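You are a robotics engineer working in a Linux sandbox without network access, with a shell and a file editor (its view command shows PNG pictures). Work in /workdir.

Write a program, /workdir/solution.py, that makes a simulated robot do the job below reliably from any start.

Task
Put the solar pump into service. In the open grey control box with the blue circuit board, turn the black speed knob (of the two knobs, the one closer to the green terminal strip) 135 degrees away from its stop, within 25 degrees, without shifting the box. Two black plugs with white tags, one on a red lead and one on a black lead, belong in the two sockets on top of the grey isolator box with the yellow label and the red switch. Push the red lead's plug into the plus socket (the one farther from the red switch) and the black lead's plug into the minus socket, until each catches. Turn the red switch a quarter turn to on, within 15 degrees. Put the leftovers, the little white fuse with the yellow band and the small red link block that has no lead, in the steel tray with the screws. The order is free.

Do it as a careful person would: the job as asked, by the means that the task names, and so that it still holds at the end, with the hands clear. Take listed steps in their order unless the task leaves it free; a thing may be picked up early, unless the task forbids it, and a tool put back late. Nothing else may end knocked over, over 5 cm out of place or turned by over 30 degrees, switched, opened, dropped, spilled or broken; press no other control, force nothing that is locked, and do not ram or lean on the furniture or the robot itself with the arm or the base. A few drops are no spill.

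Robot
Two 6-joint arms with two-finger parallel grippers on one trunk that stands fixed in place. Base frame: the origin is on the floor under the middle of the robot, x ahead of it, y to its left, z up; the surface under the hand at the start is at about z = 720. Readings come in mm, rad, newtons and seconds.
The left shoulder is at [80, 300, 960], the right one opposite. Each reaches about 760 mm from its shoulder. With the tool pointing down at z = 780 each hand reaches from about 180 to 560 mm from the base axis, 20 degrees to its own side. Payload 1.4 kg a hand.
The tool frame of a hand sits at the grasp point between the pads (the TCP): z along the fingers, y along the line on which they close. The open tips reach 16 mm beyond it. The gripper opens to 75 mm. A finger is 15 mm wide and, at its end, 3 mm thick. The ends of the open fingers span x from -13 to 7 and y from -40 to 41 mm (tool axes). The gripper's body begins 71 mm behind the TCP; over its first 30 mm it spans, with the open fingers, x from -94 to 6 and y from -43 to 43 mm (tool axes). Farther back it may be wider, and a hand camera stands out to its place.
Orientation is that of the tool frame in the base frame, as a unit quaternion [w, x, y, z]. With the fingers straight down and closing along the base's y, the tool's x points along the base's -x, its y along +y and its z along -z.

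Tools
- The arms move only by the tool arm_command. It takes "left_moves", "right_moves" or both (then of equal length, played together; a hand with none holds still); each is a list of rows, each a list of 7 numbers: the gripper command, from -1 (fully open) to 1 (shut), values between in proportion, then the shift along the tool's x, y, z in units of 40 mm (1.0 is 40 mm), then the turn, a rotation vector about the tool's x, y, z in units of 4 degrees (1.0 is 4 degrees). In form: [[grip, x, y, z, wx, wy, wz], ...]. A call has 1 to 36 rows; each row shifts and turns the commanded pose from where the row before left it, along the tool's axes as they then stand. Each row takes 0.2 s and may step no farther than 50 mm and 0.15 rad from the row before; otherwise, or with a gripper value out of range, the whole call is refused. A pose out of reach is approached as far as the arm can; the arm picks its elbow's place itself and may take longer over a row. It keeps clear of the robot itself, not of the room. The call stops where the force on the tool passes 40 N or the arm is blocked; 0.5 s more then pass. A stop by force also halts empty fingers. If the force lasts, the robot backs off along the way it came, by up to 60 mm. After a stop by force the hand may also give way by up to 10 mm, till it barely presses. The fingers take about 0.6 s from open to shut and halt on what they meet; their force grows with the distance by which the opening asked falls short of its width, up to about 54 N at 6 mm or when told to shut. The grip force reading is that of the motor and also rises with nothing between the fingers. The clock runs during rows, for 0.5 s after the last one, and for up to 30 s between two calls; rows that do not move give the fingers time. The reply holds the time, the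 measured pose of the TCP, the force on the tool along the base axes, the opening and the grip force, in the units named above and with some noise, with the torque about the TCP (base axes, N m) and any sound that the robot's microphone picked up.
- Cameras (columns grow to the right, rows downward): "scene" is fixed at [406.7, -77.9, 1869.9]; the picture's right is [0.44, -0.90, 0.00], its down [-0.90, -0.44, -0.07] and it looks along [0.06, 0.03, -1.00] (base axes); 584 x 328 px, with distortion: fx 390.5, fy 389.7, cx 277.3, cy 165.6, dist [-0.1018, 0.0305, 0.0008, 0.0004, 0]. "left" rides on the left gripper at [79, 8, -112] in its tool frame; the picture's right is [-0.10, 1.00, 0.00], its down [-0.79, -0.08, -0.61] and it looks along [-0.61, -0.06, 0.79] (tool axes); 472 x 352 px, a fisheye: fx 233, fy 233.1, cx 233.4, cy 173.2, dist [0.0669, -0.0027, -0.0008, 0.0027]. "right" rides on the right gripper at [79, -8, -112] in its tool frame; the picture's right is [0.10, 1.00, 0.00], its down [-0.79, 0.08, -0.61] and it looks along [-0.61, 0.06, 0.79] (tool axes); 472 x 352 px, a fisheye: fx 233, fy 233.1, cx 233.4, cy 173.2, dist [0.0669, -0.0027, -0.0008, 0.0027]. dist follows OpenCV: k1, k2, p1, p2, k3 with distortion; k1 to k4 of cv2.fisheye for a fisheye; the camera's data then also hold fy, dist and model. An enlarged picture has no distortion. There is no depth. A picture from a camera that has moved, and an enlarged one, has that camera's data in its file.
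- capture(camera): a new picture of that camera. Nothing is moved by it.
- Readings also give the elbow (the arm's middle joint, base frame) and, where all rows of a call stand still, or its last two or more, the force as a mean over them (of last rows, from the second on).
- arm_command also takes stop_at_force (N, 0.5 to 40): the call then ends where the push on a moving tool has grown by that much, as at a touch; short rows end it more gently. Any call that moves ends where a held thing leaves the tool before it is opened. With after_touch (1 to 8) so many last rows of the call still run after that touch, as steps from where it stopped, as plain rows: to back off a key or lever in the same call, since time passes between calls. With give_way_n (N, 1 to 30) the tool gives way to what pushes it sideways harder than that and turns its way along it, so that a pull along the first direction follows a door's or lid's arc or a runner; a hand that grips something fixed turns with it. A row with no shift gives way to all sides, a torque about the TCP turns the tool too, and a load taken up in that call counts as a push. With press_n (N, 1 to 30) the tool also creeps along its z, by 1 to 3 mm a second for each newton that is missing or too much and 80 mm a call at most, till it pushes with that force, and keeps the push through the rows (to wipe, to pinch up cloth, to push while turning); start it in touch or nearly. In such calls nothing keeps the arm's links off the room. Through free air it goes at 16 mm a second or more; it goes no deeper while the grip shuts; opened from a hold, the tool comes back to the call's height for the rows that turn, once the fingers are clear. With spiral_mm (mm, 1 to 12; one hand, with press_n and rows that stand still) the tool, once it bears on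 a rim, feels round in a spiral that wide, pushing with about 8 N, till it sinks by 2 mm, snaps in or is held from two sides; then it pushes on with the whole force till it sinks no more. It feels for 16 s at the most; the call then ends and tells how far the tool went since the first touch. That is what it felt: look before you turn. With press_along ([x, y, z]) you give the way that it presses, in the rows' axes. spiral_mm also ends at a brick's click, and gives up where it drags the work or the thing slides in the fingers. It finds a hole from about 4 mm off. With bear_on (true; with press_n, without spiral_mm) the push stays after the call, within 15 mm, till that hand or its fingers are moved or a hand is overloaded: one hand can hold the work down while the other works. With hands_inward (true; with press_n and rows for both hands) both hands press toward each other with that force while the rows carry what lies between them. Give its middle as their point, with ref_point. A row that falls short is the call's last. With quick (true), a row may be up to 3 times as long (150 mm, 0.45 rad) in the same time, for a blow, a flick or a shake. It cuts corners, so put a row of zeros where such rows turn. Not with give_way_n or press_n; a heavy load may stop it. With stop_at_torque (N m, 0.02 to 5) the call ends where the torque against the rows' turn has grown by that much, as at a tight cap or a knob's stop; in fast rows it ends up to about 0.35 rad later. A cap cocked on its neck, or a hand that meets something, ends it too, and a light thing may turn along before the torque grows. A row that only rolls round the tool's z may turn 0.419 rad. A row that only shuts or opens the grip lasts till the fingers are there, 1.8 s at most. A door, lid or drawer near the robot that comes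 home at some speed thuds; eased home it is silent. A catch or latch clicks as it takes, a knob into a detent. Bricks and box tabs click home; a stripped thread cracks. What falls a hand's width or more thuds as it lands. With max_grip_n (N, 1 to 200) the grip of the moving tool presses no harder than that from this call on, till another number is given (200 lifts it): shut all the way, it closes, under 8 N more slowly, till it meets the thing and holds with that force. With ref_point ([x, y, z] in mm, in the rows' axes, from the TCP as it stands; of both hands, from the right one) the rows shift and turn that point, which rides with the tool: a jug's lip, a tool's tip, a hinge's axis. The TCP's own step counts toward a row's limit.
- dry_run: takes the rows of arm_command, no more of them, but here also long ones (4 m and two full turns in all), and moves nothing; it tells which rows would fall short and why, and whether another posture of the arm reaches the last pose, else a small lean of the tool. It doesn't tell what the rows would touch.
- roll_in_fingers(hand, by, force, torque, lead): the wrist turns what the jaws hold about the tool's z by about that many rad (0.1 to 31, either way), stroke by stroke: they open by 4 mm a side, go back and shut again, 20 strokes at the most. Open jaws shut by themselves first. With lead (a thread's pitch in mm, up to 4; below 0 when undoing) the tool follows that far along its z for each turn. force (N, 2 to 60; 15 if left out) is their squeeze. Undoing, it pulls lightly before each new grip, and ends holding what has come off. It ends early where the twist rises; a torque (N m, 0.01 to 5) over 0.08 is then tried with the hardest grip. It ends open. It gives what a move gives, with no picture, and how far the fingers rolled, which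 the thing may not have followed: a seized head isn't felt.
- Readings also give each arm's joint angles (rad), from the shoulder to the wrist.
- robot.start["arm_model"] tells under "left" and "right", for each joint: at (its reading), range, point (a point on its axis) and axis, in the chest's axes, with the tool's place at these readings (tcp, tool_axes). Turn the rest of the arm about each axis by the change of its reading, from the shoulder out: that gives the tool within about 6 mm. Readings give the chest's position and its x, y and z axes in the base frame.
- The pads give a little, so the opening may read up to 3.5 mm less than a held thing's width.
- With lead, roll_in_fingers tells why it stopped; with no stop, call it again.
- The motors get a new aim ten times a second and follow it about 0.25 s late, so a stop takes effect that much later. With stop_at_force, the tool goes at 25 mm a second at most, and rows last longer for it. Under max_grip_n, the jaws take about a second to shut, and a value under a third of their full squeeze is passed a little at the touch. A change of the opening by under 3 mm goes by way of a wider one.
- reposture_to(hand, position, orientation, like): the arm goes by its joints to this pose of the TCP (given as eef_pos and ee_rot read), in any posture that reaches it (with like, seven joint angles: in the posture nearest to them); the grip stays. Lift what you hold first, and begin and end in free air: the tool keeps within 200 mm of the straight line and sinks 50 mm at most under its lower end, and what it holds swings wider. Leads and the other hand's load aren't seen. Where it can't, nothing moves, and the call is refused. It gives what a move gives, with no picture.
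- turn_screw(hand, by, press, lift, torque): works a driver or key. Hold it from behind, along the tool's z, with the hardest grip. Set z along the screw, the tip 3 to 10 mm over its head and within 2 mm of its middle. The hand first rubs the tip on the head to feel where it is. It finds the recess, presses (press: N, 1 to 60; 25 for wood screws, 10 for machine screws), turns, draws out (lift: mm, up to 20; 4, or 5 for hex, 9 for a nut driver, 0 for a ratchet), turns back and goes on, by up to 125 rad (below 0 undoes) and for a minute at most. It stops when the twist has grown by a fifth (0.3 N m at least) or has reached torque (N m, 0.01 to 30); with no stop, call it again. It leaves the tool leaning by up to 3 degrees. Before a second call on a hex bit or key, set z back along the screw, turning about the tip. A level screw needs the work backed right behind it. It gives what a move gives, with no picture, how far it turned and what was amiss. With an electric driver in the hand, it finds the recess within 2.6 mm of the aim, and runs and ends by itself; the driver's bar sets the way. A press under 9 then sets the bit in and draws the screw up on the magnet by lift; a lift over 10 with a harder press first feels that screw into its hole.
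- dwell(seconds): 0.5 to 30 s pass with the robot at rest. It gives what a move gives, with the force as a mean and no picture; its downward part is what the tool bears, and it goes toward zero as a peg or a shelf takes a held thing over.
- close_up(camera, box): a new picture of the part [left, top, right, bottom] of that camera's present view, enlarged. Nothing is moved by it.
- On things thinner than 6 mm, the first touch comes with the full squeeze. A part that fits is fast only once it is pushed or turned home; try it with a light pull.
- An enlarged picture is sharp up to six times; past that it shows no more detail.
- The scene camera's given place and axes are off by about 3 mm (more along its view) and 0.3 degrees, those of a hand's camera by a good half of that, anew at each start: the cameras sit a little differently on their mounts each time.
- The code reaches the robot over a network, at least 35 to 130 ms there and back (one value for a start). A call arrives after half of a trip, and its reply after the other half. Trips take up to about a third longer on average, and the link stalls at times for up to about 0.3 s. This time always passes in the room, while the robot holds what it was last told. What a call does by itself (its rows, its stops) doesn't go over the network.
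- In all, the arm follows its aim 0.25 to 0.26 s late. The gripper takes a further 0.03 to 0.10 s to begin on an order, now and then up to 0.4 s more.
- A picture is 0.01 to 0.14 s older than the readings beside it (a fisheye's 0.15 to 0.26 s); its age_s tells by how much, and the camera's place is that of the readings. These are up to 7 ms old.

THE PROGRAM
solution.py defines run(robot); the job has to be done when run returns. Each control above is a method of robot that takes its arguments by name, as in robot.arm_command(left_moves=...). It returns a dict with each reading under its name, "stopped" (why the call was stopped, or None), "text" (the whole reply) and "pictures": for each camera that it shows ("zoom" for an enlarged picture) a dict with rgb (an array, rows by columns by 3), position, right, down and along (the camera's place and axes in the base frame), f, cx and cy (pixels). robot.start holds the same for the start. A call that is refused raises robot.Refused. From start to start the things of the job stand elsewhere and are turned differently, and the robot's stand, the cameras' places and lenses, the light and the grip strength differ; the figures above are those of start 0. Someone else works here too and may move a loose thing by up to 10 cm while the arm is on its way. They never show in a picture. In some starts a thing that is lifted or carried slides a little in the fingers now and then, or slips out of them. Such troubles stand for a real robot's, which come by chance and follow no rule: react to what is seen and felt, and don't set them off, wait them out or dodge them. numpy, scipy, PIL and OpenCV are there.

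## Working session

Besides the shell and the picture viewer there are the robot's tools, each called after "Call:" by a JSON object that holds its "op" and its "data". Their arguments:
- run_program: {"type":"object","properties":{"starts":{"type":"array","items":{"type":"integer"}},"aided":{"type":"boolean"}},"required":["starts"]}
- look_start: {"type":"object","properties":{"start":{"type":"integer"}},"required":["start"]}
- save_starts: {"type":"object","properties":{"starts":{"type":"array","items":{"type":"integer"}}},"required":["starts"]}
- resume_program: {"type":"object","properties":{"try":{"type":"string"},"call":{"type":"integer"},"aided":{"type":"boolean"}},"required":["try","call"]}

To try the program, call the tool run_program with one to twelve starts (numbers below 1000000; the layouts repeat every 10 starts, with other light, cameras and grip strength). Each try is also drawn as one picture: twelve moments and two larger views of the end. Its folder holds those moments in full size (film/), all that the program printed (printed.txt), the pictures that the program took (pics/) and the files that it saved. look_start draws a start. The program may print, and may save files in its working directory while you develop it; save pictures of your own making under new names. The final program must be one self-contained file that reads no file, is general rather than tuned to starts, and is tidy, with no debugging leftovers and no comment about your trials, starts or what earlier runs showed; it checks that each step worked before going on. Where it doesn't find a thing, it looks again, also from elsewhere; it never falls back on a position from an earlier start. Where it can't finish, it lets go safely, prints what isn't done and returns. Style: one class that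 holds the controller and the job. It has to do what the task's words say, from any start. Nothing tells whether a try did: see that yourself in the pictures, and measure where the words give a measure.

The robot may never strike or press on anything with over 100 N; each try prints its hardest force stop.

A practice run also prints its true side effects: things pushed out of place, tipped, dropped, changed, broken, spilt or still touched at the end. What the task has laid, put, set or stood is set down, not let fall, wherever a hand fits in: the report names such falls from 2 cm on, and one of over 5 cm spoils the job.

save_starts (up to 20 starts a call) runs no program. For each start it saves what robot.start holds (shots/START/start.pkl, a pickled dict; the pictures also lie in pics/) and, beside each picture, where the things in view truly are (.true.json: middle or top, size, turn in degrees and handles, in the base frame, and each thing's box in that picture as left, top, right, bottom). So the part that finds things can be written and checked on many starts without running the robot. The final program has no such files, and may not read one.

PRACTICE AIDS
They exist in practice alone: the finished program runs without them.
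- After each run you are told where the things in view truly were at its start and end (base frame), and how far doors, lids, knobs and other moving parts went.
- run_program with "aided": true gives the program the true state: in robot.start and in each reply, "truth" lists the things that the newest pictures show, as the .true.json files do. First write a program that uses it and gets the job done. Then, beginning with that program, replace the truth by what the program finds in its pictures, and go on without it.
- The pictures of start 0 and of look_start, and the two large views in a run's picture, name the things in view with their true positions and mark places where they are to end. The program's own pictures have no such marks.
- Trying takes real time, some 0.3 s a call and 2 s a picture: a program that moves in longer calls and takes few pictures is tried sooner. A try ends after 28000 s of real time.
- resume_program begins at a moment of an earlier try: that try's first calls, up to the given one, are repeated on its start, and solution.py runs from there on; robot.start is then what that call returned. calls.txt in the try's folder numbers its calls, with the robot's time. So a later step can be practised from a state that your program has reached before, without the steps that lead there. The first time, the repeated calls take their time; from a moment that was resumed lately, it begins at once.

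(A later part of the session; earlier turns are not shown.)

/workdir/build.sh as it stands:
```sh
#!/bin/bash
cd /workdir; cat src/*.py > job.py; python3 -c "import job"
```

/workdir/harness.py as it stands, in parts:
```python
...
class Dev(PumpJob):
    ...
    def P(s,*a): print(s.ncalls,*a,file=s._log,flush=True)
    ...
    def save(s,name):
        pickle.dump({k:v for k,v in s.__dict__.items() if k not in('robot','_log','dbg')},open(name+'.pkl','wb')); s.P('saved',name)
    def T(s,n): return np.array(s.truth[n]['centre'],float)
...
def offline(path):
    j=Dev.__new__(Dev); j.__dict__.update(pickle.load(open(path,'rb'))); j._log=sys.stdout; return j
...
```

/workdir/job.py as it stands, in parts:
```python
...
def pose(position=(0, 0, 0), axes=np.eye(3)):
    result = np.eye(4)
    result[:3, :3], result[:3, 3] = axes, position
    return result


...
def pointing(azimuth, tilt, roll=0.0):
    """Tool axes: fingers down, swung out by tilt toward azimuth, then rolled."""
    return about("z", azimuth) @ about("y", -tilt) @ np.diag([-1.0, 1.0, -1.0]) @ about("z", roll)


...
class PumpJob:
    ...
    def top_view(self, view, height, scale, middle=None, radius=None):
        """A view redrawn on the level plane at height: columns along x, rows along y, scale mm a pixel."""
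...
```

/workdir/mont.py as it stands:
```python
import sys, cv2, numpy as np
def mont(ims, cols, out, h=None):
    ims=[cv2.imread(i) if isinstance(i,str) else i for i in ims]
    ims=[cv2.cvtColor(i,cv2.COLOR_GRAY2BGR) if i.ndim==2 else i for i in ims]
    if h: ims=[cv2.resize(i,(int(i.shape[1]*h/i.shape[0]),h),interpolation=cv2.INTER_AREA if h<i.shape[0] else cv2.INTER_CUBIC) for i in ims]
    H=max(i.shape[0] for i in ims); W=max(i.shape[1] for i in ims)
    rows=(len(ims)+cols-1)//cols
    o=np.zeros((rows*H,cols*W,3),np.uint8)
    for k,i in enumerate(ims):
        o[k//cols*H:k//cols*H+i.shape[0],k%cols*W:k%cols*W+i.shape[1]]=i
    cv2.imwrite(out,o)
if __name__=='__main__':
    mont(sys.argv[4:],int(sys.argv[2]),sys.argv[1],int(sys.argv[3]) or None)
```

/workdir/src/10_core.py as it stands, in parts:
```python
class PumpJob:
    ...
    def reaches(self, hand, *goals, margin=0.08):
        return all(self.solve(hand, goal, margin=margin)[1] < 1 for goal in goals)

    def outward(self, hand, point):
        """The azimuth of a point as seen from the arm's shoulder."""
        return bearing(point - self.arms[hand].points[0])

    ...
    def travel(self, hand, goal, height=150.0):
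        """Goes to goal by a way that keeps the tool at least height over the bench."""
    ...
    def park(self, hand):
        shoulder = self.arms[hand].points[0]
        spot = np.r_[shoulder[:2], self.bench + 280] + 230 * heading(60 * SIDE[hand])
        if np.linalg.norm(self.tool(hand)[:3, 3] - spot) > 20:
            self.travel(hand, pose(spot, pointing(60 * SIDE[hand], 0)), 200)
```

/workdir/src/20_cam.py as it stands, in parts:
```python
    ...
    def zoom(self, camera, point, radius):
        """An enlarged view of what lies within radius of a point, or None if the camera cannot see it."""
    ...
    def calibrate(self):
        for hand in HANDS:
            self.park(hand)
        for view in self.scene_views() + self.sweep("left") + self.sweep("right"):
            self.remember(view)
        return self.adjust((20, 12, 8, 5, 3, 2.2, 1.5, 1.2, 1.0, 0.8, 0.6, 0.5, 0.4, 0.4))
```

View /workdir/v/a.png

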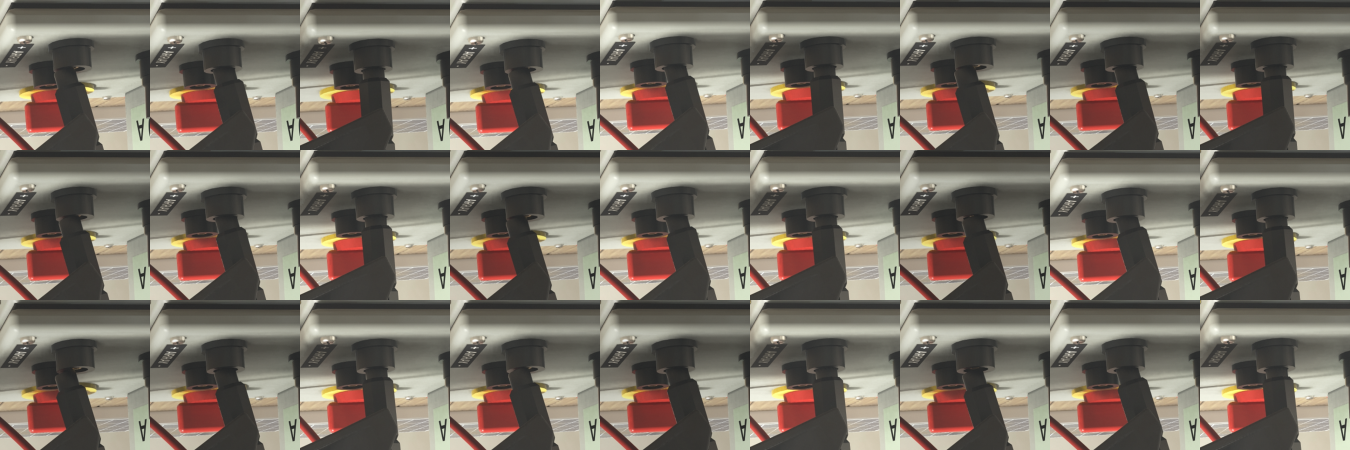

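```bash
cd /workdir && cp solution.py exp_insert.py && cat >> src/20_cam.py <<'EOF'
    def look(self, hand, point, radius, distance=240.0, swing=0.0, least_tilt=0):
        """Takes the hand's camera over a point, as steeply as the arm reaches, for an enlarged view."""
        for tilt in range(least_tilt, 75, 5):
            axes = pointing(self.outward(hand, point) + swing, tilt)
            goal = pose(point - axes @ [79 - 0.21 * distance, 0, distance - 117], axes)
            if self.reaches(hand, goal):
                self.travel(hand, goal, min(150.0, goal[2, 3] - self.bench))
                return self.zoom(hand, point, radius)
        return None

EOF
./build.sh && cat > solution.py <<'EOF'
import sys; sys.path.insert(0,'/workdir')
from harness import *
def run(robot):
    j=Dev(robot); t0=time.time()
    j.P(j.calibrate(), time.time()-t0); j.save('cal')
    j.shots={}
    def L(tag,h,p,r,**k):
        try: j.shots.setdefault(tag,[]).append(j.look(h,p,r,**k))
        except Trouble as e: j.P(tag,e)
    for n,tag in (('yellow-banded suspect fuse','fuse'),('tank sensor link','link'),('plus array plug','plus'),('screw tray','tray')):
        if n in j.truth: L(tag,'right',j.T(n),{'tray':85,'plus':75}.get(tag,45),distance={'tray':300,'plus':270}.get(tag,240))
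    p=j.T('isolator switch')
    for sw,lt in ((0,0),(25,50),(-25,50)):
        L('sockets','right',p+[-27,105,0],50,swing=sw,least_tilt=lt); j.shots.setdefault('switch',[]).append(j.zoom('right',p,45))
    L('switch','right',p,45)
    j.park('right')
    L('minus','left',j.T('minus array plug'),75,distance=270)
    p=j.T('speed knob') if 'speed knob' in j.truth else j.T('minus array plug')+[141,19,44]
    for sw,lt in ((0,0),(-25,30),(25,30)): L('knob','left',p+[0,0,6],55,swing=sw,least_tilt=lt)
    L('fuse','left',j.T('yellow-banded suspect fuse'),45)
    j.park('left'); j.save('geo')
EOF
```

```text
(no output)
```

Call:
{"op": "run_program", "data": {"starts": [10,12,13,14,15,16,17,18,19], "aided": true}}

```text
start 10: the program ran to its end; ended at 129 s after 94 calls; force stops 0; side effects: none; picture: runs/019_start10/film.png
truly, at the start (base frame, mm): plus array plug middle [419.0, -21.0, 729.0], turned 0.0 degrees; array isolator box middle [680.0, -230.0, 780.0], turned -90.0 degrees; minus array plug middle [451.0, 220.0, 729.0], turned 171.0 degrees; isolator switch middle [665.0, -278.0, 794.0], turned to 0.0 degrees (shut 0.0, open 90.0); yellow-banded suspect fuse middle [216.0, 2.0, 725.0], turned -177.0 degrees; screw tray middle [274.0, -308.0, 728.0], turned 163.0 degrees; tank sensor link middle [214.0, -30.0, 727.0], turned -90.0 degrees; knurled cover screw middle [281.0, -273.0, 728.0], turned -148.0 degrees; knurled cover screw middle [274.0, -295.0, 728.0], turned -148.0 degrees; knurled cover screw middle [268.0, -317.0, 728.0], turned -148.0 degrees; knurled cover screw middle [261.0, -339.0, 728.0], turned -148.0 degrees; battery gland nut middle [509.0, 366.0, 767.0], turned to 0.0 degrees (shut 0.0, open 180.0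); solar gland nut middle [502.0, 342.0, 767.0], turned to 0.0 degrees (shut 0.0, open 180.0); pump gland nut middle [492.0, 307.0, 767.0], turned to 0.0 degrees (shut 0.0, open 180.0); black array lead middle [417.0, 582.0, 723.0]; red array lead middle [440.0, -293.0, 723.0]
truly, at the end (base frame, mm): speed knob middle [592.0, 239.0, 773.0], turned to 0.0 degrees (shut 0.0, open 270.0); plus array plug middle [419.0, -21.0, 729.0], turned 0.0 degrees; array isolator box middle [680.0, -230.0, 780.0], turned -90.0 degrees; minus array plug middle [451.0, 220.0, 729.0], turned 171.0 degrees; isolator switch middle [665.0, -278.0, 794.0], turned to 0.0 degrees (shut 0.0, open 90.0); yellow-banded suspect fuse middle [216.0, 2.0, 725.0], turned -177.0 degrees; screw tray middle [274.0, -308.0, 728.0], turned 163.0 degrees; tank sensor link middle [214.0, -30.0, 727.0], turned -90.0 degrees; knurled cover screw middle [261.0, -339.0, 728.0], turned -148.0 degrees; knurled cover screw middle [268.0, -317.0, 728.0], turned -148.0 degrees; knurled cover screw middle [274.0, -295.0, 728.0], turned -148.0 degrees; knurled cover screw middle [281.0, -273.0, 728.0], turned -148.0 degrees; black array lead middle [417.0, 582.0, 723.0]; mode switch middle [505.0, 385.0, 778.0], turned to 0.0 degrees (shut -25.0, open 25.0); battery gland nut middle [509.0, 366.0, 767.0], turned to 0.0 degrees (shut 0.0, open 180.0); solar gland nut middle [502.0, 342.0, 767.0], turned to 0.0 degrees (shut 0.0, open 180.0)
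truly, parts that move: isolator switch turns from 0 (shut) to 90 (open) degrees: 0 at the start, 0 to 0 on the way, 0 at the end; battery gland nut turns from 0 (shut) to 180 (open) degrees: 0 at the start, 0 to 0 on the way, 0 at the end; solar gland nut turns from 0 (shut) to 180 (open) degrees: 0 at the start, 0 to 0 on the way, 0 at the end; pump gland nut turns from 0 (shut) to 180 (open) degrees: 0 at the start, 0 to 0 on the way, 0 at the end; speed knob turns from 0 (shut) to 270 (open) degrees: 0 at the start, 0 to 0 on the way, 0 at the end; mode switch turns from -25 (shut) to 25 (open) degrees: 0 at the start, 0 to 0 on the way, 0 at the end; sensor gland nut turns from 0 (shut) to 180 (open) degrees: 0 at the start, 0 to 0 on the way, 0 at the end; COM2 terminal screw turns from 0 (shut) to 360 (open) degrees: 0 at the start, 0 to 0 on the way, 0 at the end

start 12: the program ran to its end; ended at 128 s after 95 calls; force stops 0; side effects: none; picture: runs/019_start12/film.png
truly, at the start (base frame, mm): plus array plug middle [419.0, 29.0, 729.0], turned 0.0 degrees; array isolator box middle [680.0, -180.0, 780.0], turned -90.0 degrees; minus array plug middle [451.0, 270.0, 729.0], turned 171.0 degrees; isolator switch middle [665.0, -228.0, 794.0], turned to 0.0 degrees (shut 0.0, open 90.0); yellow-banded suspect fuse middle [259.0, 70.0, 725.0], turned -1.0 degrees; screw tray middle [287.0, -137.0, 728.0], turned 147.0 degrees; tank sensor link middle [214.0, 20.0, 727.0], turned -90.0 degrees; red array lead middle [440.0, -243.0, 723.0]; terminal screwdriver middle [547.0, -137.0, 732.0], turned 2.0 degrees; knurled cover screw middle [266.0, -163.0, 728.0], turned -165.0 degrees; knurled cover screw middle [278.0, -144.0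, 728.0], turned -165.0 degrees; knurled cover screw middle [291.0, -124.0, 728.0], turned -165.0 degrees; P+ fork lug middle [475.0, -105.0, 724.0], turned 114.0 degrees; knurled cover screw middle [304.0, -105.0, 728.0], turned -165.0 degrees; black test probe middle [642.0, -399.0, 726.0], turned -90.0 degrees; black test lead middle [655.0, -346.0, 727.0]
truly, at the end (base frame, mm): plus array plug middle [419.0, 29.0, 729.0], turned 0.0 degrees; array isolator box middle [680.0, -180.0, 780.0], turned -90.0 degrees; minus array plug middle [451.0, 270.0, 729.0], turned 171.0 degrees; isolator switch middle [665.0, -228.0, 794.0], turned to 0.0 degrees (shut 0.0, open 90.0); yellow-banded suspect fuse middle [259.0, 70.0, 725.0], turned -1.0 degrees; screw tray middle [287.0, -137.0, 728.0], turned 147.0 degrees; tank sensor link middle [214.0, 20.0, 727.0], turned -90.0 degrees; black array lead middle [417.0, 632.0, 723.0]; mode switch middle [504.0, 435.0, 778.0], turned to 0.0 degrees (shut -25.0, open 25.0); sealed battery No. 1 middle [480.0, -650.0, 770.0], turned -86.0 degrees; solar gland nut middle [502.0, 392.0, 767.0], turned to 0.0 degrees (shut 0.0, open 180.0); battery gland nut middle [509.0, 416.0, 767.0], turned to 0.0 degrees (shut 0.0, open 180.0); pump gland nut middle [492.0, 358.0, 767.0], turned to 0.0 degrees (shut 0.0, open 180.0); sensor gland nut middle [489.0, 326.0, 767.0], turned to 0.0 degrees (shut 0.0, open 180.0); knurled cover screw middle [266.0, -163.0, 728.0], turned -165.0 degrees
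truly, parts that move: isolator switch turns from 0 (shut) to 90 (open) degrees: 0 at the start, 0 to 0 on the way, 0 at the end; solar gland nut turns from 0 (shut) to 180 (open) degrees: 0 at the start, 0 to 0 on the way, 0 at the end; battery gland nut turns from 0 (shut) to 180 (open) degrees: 0 at the start, 0 to 0 on the way, 0 at the end; pump gland nut turns from 0 (shut) to 180 (open) degrees: 0 at the start, 0 to 0 on the way, 0 at the end; sensor gland nut turns from 0 (shut) to 180 (open) degrees: 0 at the start, 0 to 0 on the way, 0 at the end; speed knob turns from 0 (shut) to 270 (open) degrees: 0 at the start, 0 to 0 on the way, 0 at the end; mode switch turns from -25 (shut) to 25 (open) degrees: 0 at the start, 0 to 0 on the way, 0 at the end; TANK terminal screw turns from 0 (shut) to 360 (open) degrees: 0 at the start, 0 to 0 on the way, 0 at the end

start 13: the program ran to its end; ended at 126 s after 94 calls; force stops 0; side effects: none; picture: runs/019_start13/film.png
truly, at the start (base frame, mm): speed knob middle [592.0, 289.0, 773.0], turned to 0.0 degrees (shut 0.0, open 270.0); plus array plug middle [419.0, 29.0, 729.0], turned 0.0 degrees; array isolator box middle [680.0, -180.0, 780.0], turned -90.0 degrees; minus array plug middle [451.0, 270.0, 729.0], turned 171.0 degrees; isolator switch middle [665.0, -228.0, 794.0], turned to 0.0 degrees (shut 0.0, open 90.0); yellow-banded suspect fuse middle [270.0, 142.0, 725.0], turned -86.0 degrees; screw tray middle [306.0, -44.0, 728.0], turned -173.0 degrees; tank sensor link middle [214.0, 20.0, 727.0], turned -90.0 degrees; red array lead middle [440.0, -243.0, 723.0]; terminal screwdriver middle [547.0, -137.0, 732.0], turned 2.0 degrees; P+ fork lug middle [475.0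, -105.0, 724.0], turned 114.0 degrees; knurled cover screw middle [307.0, -78.0, 728.0], turned -124.0 degrees; black test probe middle [642.0, -399.0, 726.0], turned -90.0 degrees; black test lead middle [655.0, -346.0, 727.0]; knurled cover screw middle [304.0, -55.0, 728.0], turned -124.0 degrees; red test probe middle [642.0, -442.0, 726.0], turned -90.0 degrees
truly, at the end (base frame, mm): plus array plug middle [419.0, 29.0, 729.0], turned 0.0 degrees; array isolator box middle [680.0, -180.0, 780.0], turned -90.0 degrees; minus array plug middle [451.0, 270.0, 729.0], turned 171.0 degrees; isolator switch middle [665.0, -228.0, 794.0], turned to 0.0 degrees (shut 0.0, open 90.0); yellow-banded suspect fuse middle [270.0, 142.0, 725.0], turned -86.0 degrees; screw tray middle [306.0, -44.0, 728.0], turned -173.0 degrees; tank sensor link middle [214.0, 20.0, 727.0], turned -90.0 degrees; black array lead middle [417.0, 632.0, 723.0]; mode switch middle [504.0, 435.0, 778.0], turned to 0.0 degrees (shut -25.0, open 25.0); solar gland nut middle [502.0, 392.0, 767.0], turned to 0.0 degrees (shut 0.0, open 180.0); battery gland nut middle [509.0, 416.0, 767.0], turned to 0.0 degrees (shut 0.0, open 180.0); sealed battery No. 1 middle [480.0, -650.0, 770.0], turned -86.0 degrees; pump gland nut middle [492.0, 358.0, 767.0], turned to 0.0 degrees (shut 0.0, open 180.0); sensor gland nut middle [489.0, 326.0, 767.0], turned to 0.0 degrees (shut 0.0, open 180.0)
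truly, parts that move: speed knob turns from 0 (shut) to 270 (open) degrees: 0 at the start, 0 to 0 on the way, 0 at the end; isolator switch turns from 0 (shut) to 90 (open) degrees: 0 at the start, 0 to 0 on the way, 0 at the end; solar gland nut turns from 0 (shut) to 180 (open) degrees: 0 at the start, 0 to 0 on the way, 0 at the end; battery gland nut turns from 0 (shut) to 180 (open) degrees: 0 at the start, 0 to 0 on the way, 0 at the end; pump gland nut turns from 0 (shut) to 180 (open) degrees: 0 at the start, 0 to 0 on the way, 0 at the end; sensor gland nut turns from 0 (shut) to 180 (open) degrees: 0 at the start, 0 to 0 on the way, 0 at the end; mode switch turns from -25 (shut) to 25 (open) degrees: 0 at the start, 0 to 0 on the way, 0 at the end; COM2 terminal screw turns from 0 (shut) to 360 (open) degrees: 0 at the start, 0 to 0 on the way, 0 at the end

start 14: the program ran to its end; ended at 126 s after 94 calls; force stops 0; side effects: none; picture: runs/019_start14/film.png
truly, at the start (base frame, mm): speed knob middle [642.0, 239.0, 773.0], turned to 0.0 degrees (shut 0.0, open 270.0); plus array plug middle [469.0, -21.0, 729.0], turned 0.0 degrees; array isolator box middle [730.0, -230.0, 780.0], turned -90.0 degrees; minus array plug middle [501.0, 220.0, 729.0], turned 171.0 degrees; isolator switch middle [715.0, -278.0, 794.0], turned to 0.0 degrees (shut 0.0, open 90.0); yellow-banded suspect fuse middle [222.0, 67.0, 725.0], turned 171.0 degrees; screw tray middle [277.0, -190.0, 728.0], turned -54.0 degrees; tank sensor link middle [264.0, -30.0, 727.0], turned -90.0 degrees; knurled cover screw middle [306.0, -174.0, 728.0], turned -6.0 degrees; knurled cover screw middle [287.0, -187.0, 728.0], turned -6.0 degrees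; knurled cover screw middle [269.0, -200.0, 728.0], turned -6.0 degrees; knurled cover screw middle [250.0, -214.0, 728.0], turned -6.0 degrees; sensor gland nut middle [539.0, 276.0, 767.0], turned to 0.0 degrees (shut 0.0, open 180.0); pump gland nut middle [542.0, 307.0, 767.0], turned to 0.0 degrees (shut 0.0, open 180.0); solar gland nut middle [552.0, 342.0, 767.0], turned to 0.0 degrees (shut 0.0, open 180.0); battery gland nut middle [559.0, 366.0, 767.0], turned to 0.0 degrees (shut 0.0, open 180.0)
truly, at the end (base frame, mm): plus array plug middle [469.0, -21.0, 729.0], turned 0.0 degrees; array isolator box middle [730.0, -230.0, 780.0], turned -90.0 degrees; minus array plug middle [501.0, 220.0, 729.0], turned 171.0 degrees; isolator switch middle [715.0, -278.0, 794.0], turned to 0.0 degrees (shut 0.0, open 90.0); yellow-banded suspect fuse middle [222.0, 67.0, 725.0], turned 171.0 degrees; screw tray middle [277.0, -190.0, 728.0], turned -54.0 degrees; tank sensor link middle [264.0, -30.0, 727.0], turned -90.0 degrees; knurled cover screw middle [250.0, -214.0, 728.0], turned -6.0 degrees; knurled cover screw middle [269.0, -200.0, 728.0], turned -6.0 degrees; black array lead middle [467.0, 582.0, 723.0]; knurled cover screw middle [287.0, -187.0, 728.0], turned -6.0 degrees; knurled cover screw middle [306.0, -174.0, 728.0], turned -6.0 degrees
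truly, parts that move: speed knob turns from 0 (shut) to 270 (open) degrees: 0 at the start, 0 to 0 on the way, 0 at the end; isolator switch turns from 0 (shut) to 90 (open) degrees: 0 at the start, 0 to 0 on the way, 0 at the end; sensor gland nut turns from 0 (shut) to 180 (open) degrees: 0 at the start, 0 to 0 on the way, 0 at the end; pump gland nut turns from 0 (shut) to 180 (open) degrees: 0 at the start, 0 to 0 on the way, 0 at the end; solar gland nut turns from 0 (shut) to 180 (open) degrees: 0 at the start, 0 to 0 on the way, 0 at the end; battery gland nut turns from 0 (shut) to 180 (open) degrees: 0 at the start, 0 to 0 on the way, 0 at the end; mode switch turns from -25 (shut) to 25 (open) degrees: 0 at the start, 0 to 0 on the way, 0 at the end; TANK terminal screw turns from 0 (shut) to 360 (open) degrees: 0 at the start, 0 to 0 on the way, 0 at the end

start 15: the program ran to its end; ended at 124 s after 94 calls; force stops 0; side effects: none; picture: runs/019_start15/film.png
truly, at the start (base frame, mm): speed knob middle [642.0, 239.0, 773.0], turned to 0.0 degrees (shut 0.0, open 270.0); plus array plug middle [469.0, -21.0, 729.0], turned 0.0 degrees; array isolator box middle [730.0, -230.0, 780.0], turned -90.0 degrees; minus array plug middle [501.0, 220.0, 729.0], turned 171.0 degrees; isolator switch middle [715.0, -278.0, 794.0], turned to 0.0 degrees (shut 0.0, open 90.0); yellow-banded suspect fuse middle [205.0, 90.0, 725.0], turned -58.0 degrees; screw tray middle [197.0, -188.0, 728.0], turned 177.0 degrees; tank sensor link middle [264.0, -30.0, 727.0], turned -90.0 degrees; knurled cover screw middle [195.0, -152.0, 728.0], turned -134.0 degrees; knurled cover screw middle [194.0, -175.0, 728.0], turned -134.0 degrees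; knurled cover screw middle [193.0, -198.0, 728.0], turned -134.0 degrees; knurled cover screw middle [192.0, -221.0, 728.0], turned -134.0 degrees; sensor gland nut middle [539.0, 276.0, 767.0], turned to 0.0 degrees (shut 0.0, open 180.0); pump gland nut middle [542.0, 307.0, 767.0], turned to 0.0 degrees (shut 0.0, open 180.0); solar gland nut middle [552.0, 342.0, 767.0], turned to 0.0 degrees (shut 0.0, open 180.0); battery gland nut middle [559.0, 366.0, 767.0], turned to 0.0 degrees (shut 0.0, open 180.0)
truly, at the end (base frame, mm): speed knob middle [642.0, 239.0, 773.0], turned to 0.0 degrees (shut 0.0, open 270.0); plus array plug middle [469.0, -21.0, 729.0], turned 0.0 degrees; array isolator box middle [730.0, -230.0, 780.0], turned -90.0 degrees; minus array plug middle [501.0, 220.0, 729.0], turned 171.0 degrees; isolator switch middle [715.0, -278.0, 794.0], turned to 0.0 degrees (shut 0.0, open 90.0); yellow-banded suspect fuse middle [205.0, 90.0, 725.0], turned -58.0 degrees; screw tray middle [197.0, -188.0, 728.0], turned 177.0 degrees; tank sensor link middle [264.0, -30.0, 727.0], turned -90.0 degrees; knurled cover screw middle [192.0, -221.0, 728.0], turned -134.0 degrees; knurled cover screw middle [193.0, -198.0, 728.0], turned -134.0 degrees; black array lead middle [467.0, 582.0, 723.0]; knurled cover screw middle [194.0, -175.0, 728.0], turned -134.0 degrees; knurled cover screw middle [195.0, -152.0, 728.0], turned -134.0 degrees
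truly, parts that move: speed knob turns from 0 (shut) to 270 (open) degrees: 0 at the start, 0 to 0 on the way, 0 at the end; isolator switch turns from 0 (shut) to 90 (open) degrees: 0 at the start, 0 to 0 on the way, 0 at the end; sensor gland nut turns from 0 (shut) to 180 (open) degrees: 0 at the start, 0 to 0 on the way, 0 at the end; pump gland nut turns from 0 (shut) to 180 (open) degrees: 0 at the start, 0 to 0 on the way, 0 at the end; solar gland nut turns from 0 (shut) to 180 (open) degrees: 0 at the start, 0 to 0 on the way, 0 at the end; battery gland nut turns from 0 (shut) to 180 (open) degrees: 0 at the start, 0 to 0 on the way, 0 at the end; mode switch turns from -25 (shut) to 25 (open) degrees: 0 at the start, 0 to 0 on the way, 0 at the end; TANK terminal screw turns from 0 (shut) to 360 (open) degrees: 0 at the start, 0 to 0 on the way, 0 at the end

start 16: the program ran to its end; ended at 130 s after 94 calls; force stops 0; side effects: none; picture: runs/019_start16/film.png
truly, at the start (base frame, mm): speed knob middle [592.0, 239.0, 773.0], turned to 0.0 degrees (shut 0.0, open 270.0); plus array plug middle [419.0, -21.0, 729.0], turned 0.0 degrees; array isolator box middle [680.0, -230.0, 780.0], turned -90.0 degrees; minus array plug middle [451.0, 220.0, 729.0], turned 171.0 degrees; isolator switch middle [665.0, -278.0, 794.0], turned to 0.0 degrees (shut 0.0, open 90.0); yellow-banded suspect fuse middle [278.0, 64.0, 725.0], turned -113.0 degrees; screw tray middle [297.0, -244.0, 728.0], turned 53.0 degrees; tank sensor link middle [214.0, -30.0, 727.0], turned -90.0 degrees; knurled cover screw middle [272.0, -221.0, 728.0], turned 102.0 degrees; knurled cover screw middle [291.0, -235.0, 728.0], turned 102.0 degrees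; sensor gland nut middle [489.0, 276.0, 767.0], turned to 0.0 degrees (shut 0.0, open 180.0); pump gland nut middle [492.0, 308.0, 767.0], turned to 0.0 degrees (shut 0.0, open 180.0); knurled cover screw middle [309.0, -249.0, 728.0], turned 102.0 degrees; solar gland nut middle [502.0, 342.0, 767.0], turned to 0.0 degrees (shut 0.0, open 180.0); knurled cover screw middle [328.0, -262.0, 728.0], turned 102.0 degrees; battery gland nut middle [509.0, 366.0, 767.0], turned to 0.0 degrees (shut 0.0, open 180.0)
truly, at the end (base frame, mm): speed knob middle [592.0, 239.0, 773.0], turned to 0.0 degrees (shut 0.0, open 270.0); plus array plug middle [419.0, -21.0, 729.0], turned 0.0 degrees; array isolator box middle [680.0, -230.0, 780.0], turned -90.0 degrees; minus array plug middle [451.0, 220.0, 729.0], turned 171.0 degrees; isolator switch middle [665.0, -278.0, 794.0], turned to 0.0 degrees (shut 0.0, open 90.0); yellow-banded suspect fuse middle [278.0, 64.0, 725.0], turned -113.0 degrees; screw tray middle [297.0, -244.0, 728.0], turned 53.0 degrees; tank sensor link middle [214.0, -30.0, 727.0], turned -90.0 degrees; black array lead middle [417.0, 582.0, 723.0]; knurled cover screw middle [328.0, -262.0, 728.0], turned 102.0 degrees; knurled cover screw middle [309.0, -249.0, 728.0], turned 102.0 degrees; knurled cover screw middle [291.0, -235.0, 728.0], turned 102.0 degrees; knurled cover screw middle [272.0, -221.0, 728.0], turned 102.0 degrees; mode switch middle [504.0, 385.0, 778.0], turned to 0.0 degrees (shut -25.0, open 25.0); battery gland nut middle [509.0, 366.0, 767.0], turned to 0.0 degrees (shut 0.0, open 180.0); red array lead middle [440.0, -293.0, 723.0]
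truly, parts that move: speed knob turns from 0 (shut) to 270 (open) degrees: 0 at the start, 0 to 0 on the way, 0 at the end; isolator switch turns from 0 (shut) to 90 (open) degrees: 0 at the start, 0 to 0 on the way, 0 at the end; sensor gland nut turns from 0 (shut) to 180 (open) degrees: 0 at the start, 0 to 0 on the way, 0 at the end; pump gland nut turns from 0 (shut) to 180 (open) degrees: 0 at the start, 0 to 0 on the way, 0 at the end; solar gland nut turns from 0 (shut) to 180 (open) degrees: 0 at the start, 0 to 0 on the way, 0 at the end; battery gland nut turns from 0 (shut) to 180 (open) degrees: 0 at the start, 0 to 0 on the way, 0 at the end; mode switch turns from -25 (shut) to 25 (open) degrees: 0 at the start, 0 to 0 on the way, 0 at the end; COM2 terminal screw turns from 0 (shut) to 360 (open) degrees: 0 at the start, 0 to 0 on the way, 0 at the end

start 17: the program ran to its end; ended at 129 s after 93 calls; force stops 0; side effects: none; picture: runs/019_start17/film.png
truly, at the start (base frame, mm): plus array plug middle [419.0, 29.0, 729.0], turned 0.0 degrees; array isolator box middle [680.0, -180.0, 780.0], turned -90.0 degrees; minus array plug middle [451.0, 270.0, 729.0], turned 171.0 degrees; isolator switch middle [665.0, -228.0, 794.0], turned to 0.0 degrees (shut 0.0, open 90.0); yellow-banded suspect fuse middle [413.0, 108.0, 725.0], turned -20.0 degrees; screw tray middle [203.0, -207.0, 728.0], turned -95.0 degrees; tank sensor link middle [214.0, 20.0, 727.0], turned -90.0 degrees; knurled cover screw middle [236.0, -214.0, 728.0], turned -47.0 degrees; knurled cover screw middle [213.0, -212.0, 728.0], turned -47.0 degrees; knurled cover screw middle [190.0, -209.0, 728.0], turned -47.0 degrees; knurled cover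 screw middle [167.0, -207.0, 728.0], turned -47.0 degrees; solar gland nut middle [502.0, 392.0, 767.0], turned to 0.0 degrees (shut 0.0, open 180.0); battery gland nut middle [509.0, 416.0, 767.0], turned to 0.0 degrees (shut 0.0, open 180.0); pump gland nut middle [492.0, 357.0, 767.0], turned to 0.0 degrees (shut 0.0, open 180.0); P+ fork lug middle [475.0, -105.0, 724.0], turned 114.0 degrees; black array lead middle [417.0, 632.0, 723.0]
truly, at the end (base frame, mm): plus array plug middle [419.0, 29.0, 729.0], turned 0.0 degrees; array isolator box middle [680.0, -180.0, 780.0], turned -90.0 degrees; minus array plug middle [451.0, 270.0, 729.0], turned 171.0 degrees; isolator switch middle [665.0, -228.0, 794.0], turned to 0.0 degrees (shut 0.0, open 90.0); yellow-banded suspect fuse middle [413.0, 108.0, 725.0], turned -20.0 degrees; screw tray middle [203.0, -207.0, 728.0], turned -95.0 degrees; tank sensor link middle [214.0, 20.0, 727.0], turned -90.0 degrees; knurled cover screw middle [190.0, -209.0, 728.0], turned -47.0 degrees; knurled cover screw middle [213.0, -212.0, 728.0], turned -47.0 degrees; black array lead middle [417.0, 632.0, 723.0]; knurled cover screw middle [236.0, -214.0, 728.0], turned -47.0 degrees; mode switch middle [505.0, 435.0, 778.0], turned to 0.0 degrees (shut -25.0, open 25.0); sealed battery No. 1 middle [480.0, -650.0, 770.0], turned -86.0 degrees; solar gland nut middle [502.0, 392.0, 767.0], turned to 0.0 degrees (shut 0.0, open 180.0); battery gland nut middle [509.0, 416.0, 767.0], turned to 0.0 degrees (shut 0.0, open 180.0); pump gland nut middle [492.0, 357.0, 767.0], turned to 0.0 degrees (shut 0.0, open 180.0)
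truly, parts that move: isolator switch turns from 0 (shut) to 90 (open) degrees: 0 at the start, 0 to 0 on the way, 0 at the end; solar gland nut turns from 0 (shut) to 180 (open) degrees: 0 at the start, 0 to 0 on the way, 0 at the end; battery gland nut turns from 0 (shut) to 180 (open) degrees: 0 at the start, 0 to 0 on the way, 0 at the end; pump gland nut turns from 0 (shut) to 180 (open) degrees: 0 at the start, 0 to 0 on the way, 0 at the end; speed knob turns from 0 (shut) to 270 (open) degrees: 0 at the start, 0 to 0 on the way, 0 at the end; mode switch turns from -25 (shut) to 25 (open) degrees: 0 at the start, 0 to 0 on the way, 0 at the end; sensor gland nut turns from 0 (shut) to 180 (open) degrees: 0 at the start, 0 to 0 on the way, 0 at the end; TANK terminal screw turns from 0 (shut) to 360 (open) degrees: 0 at the start, 0 to 0 on the way, 0 at the end

start 18: the program ran to its end; ended at 123 s after 95 calls; force stops 0; side effects: none; picture: runs/019_start18/film.png
truly, at the start (base frame, mm): plus array plug middle [469.0, 29.0, 729.0], turned 0.0 degrees; array isolator box middle [730.0, -180.0, 780.0], turned -90.0 degrees; minus array plug middle [501.0, 270.0, 729.0], turned 171.0 degrees; isolator switch middle [715.0, -228.0, 794.0], turned to 0.0 degrees (shut 0.0, open 90.0); yellow-banded suspect fuse middle [359.0, 146.0, 725.0], turned -65.0 degrees; screw tray middle [243.0, -140.0, 728.0], turned -69.0 degrees; tank sensor link middle [264.0, 20.0, 727.0], turned -90.0 degrees; red array lead middle [490.0, -243.0, 723.0]; knurled cover screw middle [275.0, -131.0, 728.0], turned -21.0 degrees; knurled cover screw middle [254.0, -140.0, 728.0], turned -21.0 degrees; knurled cover screw middle [232.0, -148.0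, 728.0], turned -21.0 degrees; knurled cover screw middle [211.0, -156.0, 728.0], turned -21.0 degrees; terminal screwdriver middle [597.0, -137.0, 732.0], turned 2.0 degrees; P+ fork lug middle [525.0, -105.0, 724.0], turned 114.0 degrees; black test probe middle [692.0, -399.0, 726.0], turned -90.0 degrees; black test lead middle [705.0, -346.0, 727.0]
truly, at the end (base frame, mm): plus array plug middle [469.0, 29.0, 729.0], turned 0.0 degrees; array isolator box middle [730.0, -180.0, 780.0], turned -90.0 degrees; minus array plug middle [501.0, 270.0, 729.0], turned 171.0 degrees; isolator switch middle [715.0, -228.0, 794.0], turned to 0.0 degrees (shut 0.0, open 90.0); yellow-banded suspect fuse middle [359.0, 146.0, 725.0], turned -65.0 degrees; screw tray middle [243.0, -140.0, 728.0], turned -69.0 degrees; tank sensor link middle [264.0, 20.0, 727.0], turned -90.0 degrees; black array lead middle [467.0, 632.0, 723.0]; knurled cover screw middle [211.0, -156.0, 728.0], turned -21.0 degrees; mode switch middle [554.0, 435.0, 778.0], turned to 0.0 degrees (shut -25.0, open 25.0); knurled cover screw middle [232.0, -148.0, 728.0], turned -21.0 degrees
truly, parts that move: isolator switch turns from 0 (shut) to 90 (open) degrees: 0 at the start, 0 to 0 on the way, 0 at the end; mode switch turns from -25 (shut) to 25 (open) degrees: 0 at the start, 0 to 0 on the way, 0 at the end; speed knob turns from 0 (shut) to 270 (open) degrees: 0 at the start, 0 to 0 on the way, 0 at the end; sensor gland nut turns from 0 (shut) to 180 (open) degrees: 0 at the start, 0 to 0 on the way, 0 at the end; pump gland nut turns from 0 (shut) to 180 (open) degrees: 0 at the start, 0 to 0 on the way, 0 at the end; solar gland nut turns from 0 (shut) to 180 (open) degrees: 0 at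 the start, 0 to 0 on the way, 0 at the end; battery gland nut turns from 0 (shut) to 180 (open) degrees: 0 at the start, 0 to 0 on the way, 0 at the end; tank test switch turns from -20 (shut) to 20 (open) degrees: -20 at the start, -20 to -20 on the way, -20 at the end

start 19: the program ran to its end; ended at 128 s after 94 calls; force stops 0; side effects: none; picture: runs/019_start19/film.png
truly, at the start (base frame, mm): plus array plug middle [419.0, 29.0, 729.0], turned 0.0 degrees; array isolator box middle [680.0, -180.0, 780.0], turned -90.0 degrees; minus array plug middle [451.0, 270.0, 729.0], turned 171.0 degrees; isolator switch middle [665.0, -228.0, 794.0], turned to 0.0 degrees (shut 0.0, open 90.0); yellow-banded suspect fuse middle [260.0, 66.0, 725.0], turned -19.0 degrees; screw tray middle [278.0, -160.0, 728.0], turned -160.0 degrees; tank sensor link middle [214.0, 20.0, 727.0], turned -90.0 degrees; knurled cover screw middle [263.0, -128.0, 728.0], turned -112.0 degrees; knurled cover screw middle [270.0, -149.0, 728.0], turned -112.0 degrees; knurled cover screw middle [278.0, -171.0, 728.0], turned -112.0 degrees; knurled cover screw middle [286.0, -193.0, 728.0], turned -112.0 degrees; solar gland nut middle [502.0, 392.0, 767.0], turned to 0.0 degrees (shut 0.0, open 180.0); battery gland nut middle [509.0, 416.0, 767.0], turned to 0.0 degrees (shut 0.0, open 180.0); pump gland nut middle [492.0, 357.0, 767.0], turned to 0.0 degrees (shut 0.0, open 180.0); sensor gland nut middle [489.0, 326.0, 767.0], turned to 0.0 degrees (shut 0.0, open 180.0); black array lead middle [417.0, 632.0, 723.0]
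truly, at the end (base frame, mm): plus array plug middle [419.0, 29.0, 729.0], turned 0.0 degrees; array isolator box middle [680.0, -180.0, 780.0], turned -90.0 degrees; minus array plug middle [451.0, 270.0, 729.0], turned 171.0 degrees; isolator switch middle [665.0, -228.0, 794.0], turned to 0.0 degrees (shut 0.0, open 90.0); yellow-banded suspect fuse middle [260.0, 66.0, 725.0], turned -19.0 degrees; screw tray middle [278.0, -160.0, 728.0], turned -160.0 degrees; tank sensor link middle [214.0, 20.0, 727.0], turned -90.0 degrees; black array lead middle [417.0, 632.0, 723.0]; mode switch middle [505.0, 435.0, 778.0], turned to 0.0 degrees (shut -25.0, open 25.0); sealed battery No. 1 middle [480.0, -650.0, 770.0], turned -86.0 degrees; knurled cover screw middle [286.0, -193.0, 728.0], turned -112.0 degrees; solar gland nut middle [502.0, 392.0, 767.0], turned to 0.0 degrees (shut 0.0, open 180.0); battery gland nut middle [509.0, 416.0, 767.0], turned to 0.0 degrees (shut 0.0, open 180.0); pump gland nut middle [492.0, 357.0, 767.0], turned to 0.0 degrees (shut 0.0, open 180.0); sensor gland nut middle [489.0, 326.0, 767.0], turned to 0.0 degrees (shut 0.0, open 180.0); knurled cover screw middle [278.0, -171.0, 728.0], turned -112.0 degrees
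truly, parts that move: isolator switch turns from 0 (shut) to 90 (open) degrees: 0 at the start, 0 to 0 on the way, 0 at the end; solar gland nut turns from 0 (shut) to 180 (open) degrees: 0 at the start, 0 to 0 on the way, 0 at the end; battery gland nut turns from 0 (shut) to 180 (open) degrees: 0 at the start, 0 to 0 on the way, 0 at the end; pump gland nut turns from 0 (shut) to 180 (open) degrees: 0 at the start, 0 to 0 on the way, 0 at the end; sensor gland nut turns from 0 (shut) to 180 (open) degrees: 0 at the start, 0 to 0 on the way, 0 at the end; speed knob turns from 0 (shut) to 270 (open) degrees: 0 at the start, 0 to 0 on the way, 0 at the end; mode switch turns from -25 (shut) to 25 (open) degrees: 0 at the start, 0 to 0 on the way, 0 at the end; TANK terminal screw turns from 0 (shut) to 360 (open) degrees: 0 at the start, 0 to 0 on the way, 0 at the end
```

```bash
cd /workdir && for d in runs/019_*; do echo $d $(cat $d/log.txt | cut -c1-110 | tr '\n' ' '); done; cat > ds.py <<'EOF'
from harness import *
from mont import mont
RUNS=sorted(glob.glob('/workdir/runs/019_*'))
def each(name='geo'):
    for r in RUNS:
        j=offline(r+'/'+name+'.pkl'); j.name=r[-2:]; yield j
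EOF
cat > an4.py <<'EOF'
from ds import *
N={'fuse':'yellow-banded suspect fuse','link':'tank sensor link','plus':'plus array plug','minus':'minus array plug','tray':'screw tray'}
rows={k:[] for k in N}
for j in each():
    for k,n in N.items():
        v=j.shots[k][0]; r={'fuse':30,'link':30,'plus':70,'minus':70,'tray':80}[k]
        t=j.top_view(v,j.bench+8,r/85,j.T(n),r) if v else None
        im=np.zeros((170,170,3),np.uint8) if t is None else t.rgb[:170,:170,::-1].copy()
        if t: im[~t.valid[:170,:170]]//=2
        rows[k].append(im)
mont(sum(rows.values(),[]),9,'v/a.png')
EOF
python3 an4.py
```

```text
runs/019_start10 60 {'scene': 162, 'right': 443, 'left': 452} 117.58844590187073 60 saved cal 94 saved geo
runs/019_start12 61 {'scene': 189, 'right': 559, 'left': 483} 122.24789047241211 61 saved cal 95 saved geo
runs/019_start13 61 {'scene': 137, 'right': 428, 'left': 372} 124.22565245628357 61 saved cal 94 saved geo
runs/019_start14 60 {'scene': 131, 'right': 490, 'left': 424} 115.87569260597229 60 saved cal 94 saved geo
runs/019_start15 60 {'scene': 301, 'right': 575, 'left': 357} 114.77297282218933 60 saved cal 94 saved geo
runs/019_start16 60 {'scene': 166, 'right': 509, 'left': 490} 124.15269756317139 60 saved cal 94 saved geo
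runs/019_start17 60 {'scene': 269, 'right': 484, 'left': 467} 140.9256236553192 60 saved cal 93 saved geo
runs/019_start18 61 {'scene': 295, 'right': 589, 'left': 426} 112.35284519195557 61 saved cal 95 saved geo
runs/019_start19 60 {'scene': 398, 'right': 615, 'left': 435} 119.80507040023804 60 saved cal 94 saved geo
```

View /workdir/v/a.png

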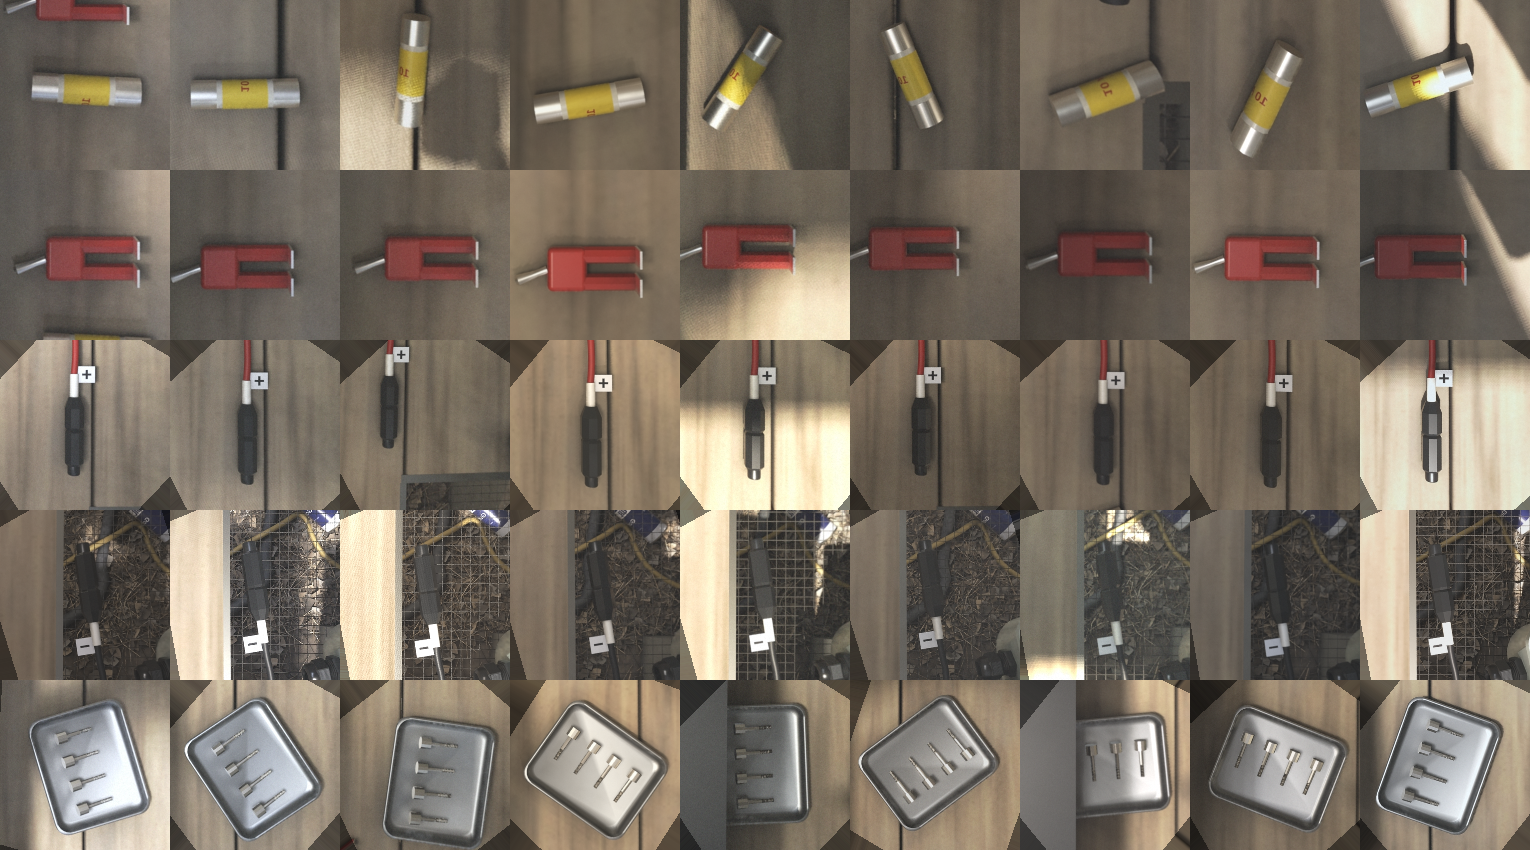

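```bash
cd /workdir && cat > an4.py <<'EOF'
from ds import *
ims=[[],[],[],[]]
for j in each():
    p=j.T('isolator switch'); kn=j.T('minus array plug')+[141,19,50]
    for row,(v,c,r) in enumerate(((j.shots['sockets'][0],p+[-27,105,0],50),(j.shots['switch'][-1],p+[0,0,14],45),(j.shots['knob'][0],kn,60))):
        t=j.top_view(v,c[2]+j.bench-720,r/85,c,r); ims[row].append(t.rgb[:170,:170,::-1].copy())
    if j.name in('13','15','17'):
        v=j.shots['plus' if j.name=='13' else 'tray'][0]; print(j.name,v.call,v.picture.get('age_s'),j.eye(v)[:3,3],v.picture['position'],j.bench, v.joints)
        if j.name!='13': ims[3].append(cv2.resize(j.robot_start if 0 else j.lenses['scene']['rgb'][...,::-1],(340,170))); ims[3][-1:]=[ims[3][-1][:,:170],ims[3][-1][:,170:]]
        ims[3].append(cv2.resize(v.picture['rgb'][...,::-1],(170,170)))
mont(sum(ims,[]),9,'v/a.png')
EOF
python3 an4.py; grep -n "" runs/019_start13/calls.txt | sed -n '62,70p' | cut -c1-150
```

```text
13 68 0.247 [349.9 -46.  971.5] [361.1 -54.7 984.2] 719.217214657769 [ 0.7  1.1  0.6  1.4  1.6 -0. ]
15 69 0.249 [ 150.7 -233.2 1025.7] [ 147.9 -223.1 1025.3] 719.5442415989079 [ 0.7 -0.1  2.2  1.   1.6  0.1]
17 69 0.2 [ 150.  -247.  1027.4] [ 157.  -250.7 1026.9] 720.3804370188511 [ 0.6 -0.1  2.2  1.1  1.6 -0. ]
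62:62 87.0 s arm_command
63:63 87.0 s close_up
64:64 89.0 s arm_command
65:65 89.1 s close_up
66:66 90.3 s arm_command
67:67 92.5 s arm_command
68:68 92.5 s close_up
69:69 94.5 s arm_command
70:70 94.6 s close_up
```

View /workdir/v/a.png

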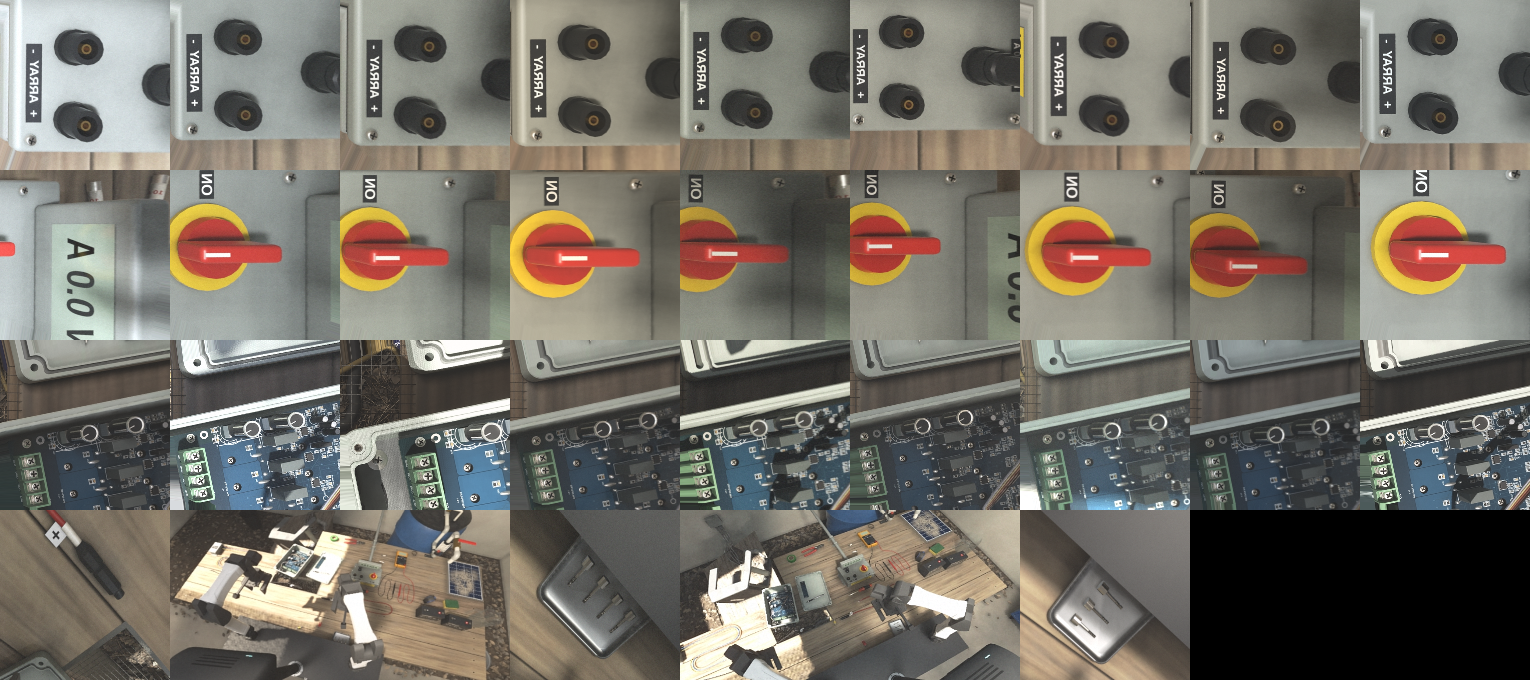

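```bash
cd /workdir && python3 - <<'EOF'
import cv2,glob
from mont import mont
im=cv2.imread('runs/019_start17/film.png'); print(im.shape)
f=sorted(glob.glob('runs/019_start17/film/*')); g=sorted(glob.glob('runs/019_start15/film/*'))
mont([f[7],g[7]],2,'v/a.png',420)
EOF
```

```text
(1000, 1280, 3)
```

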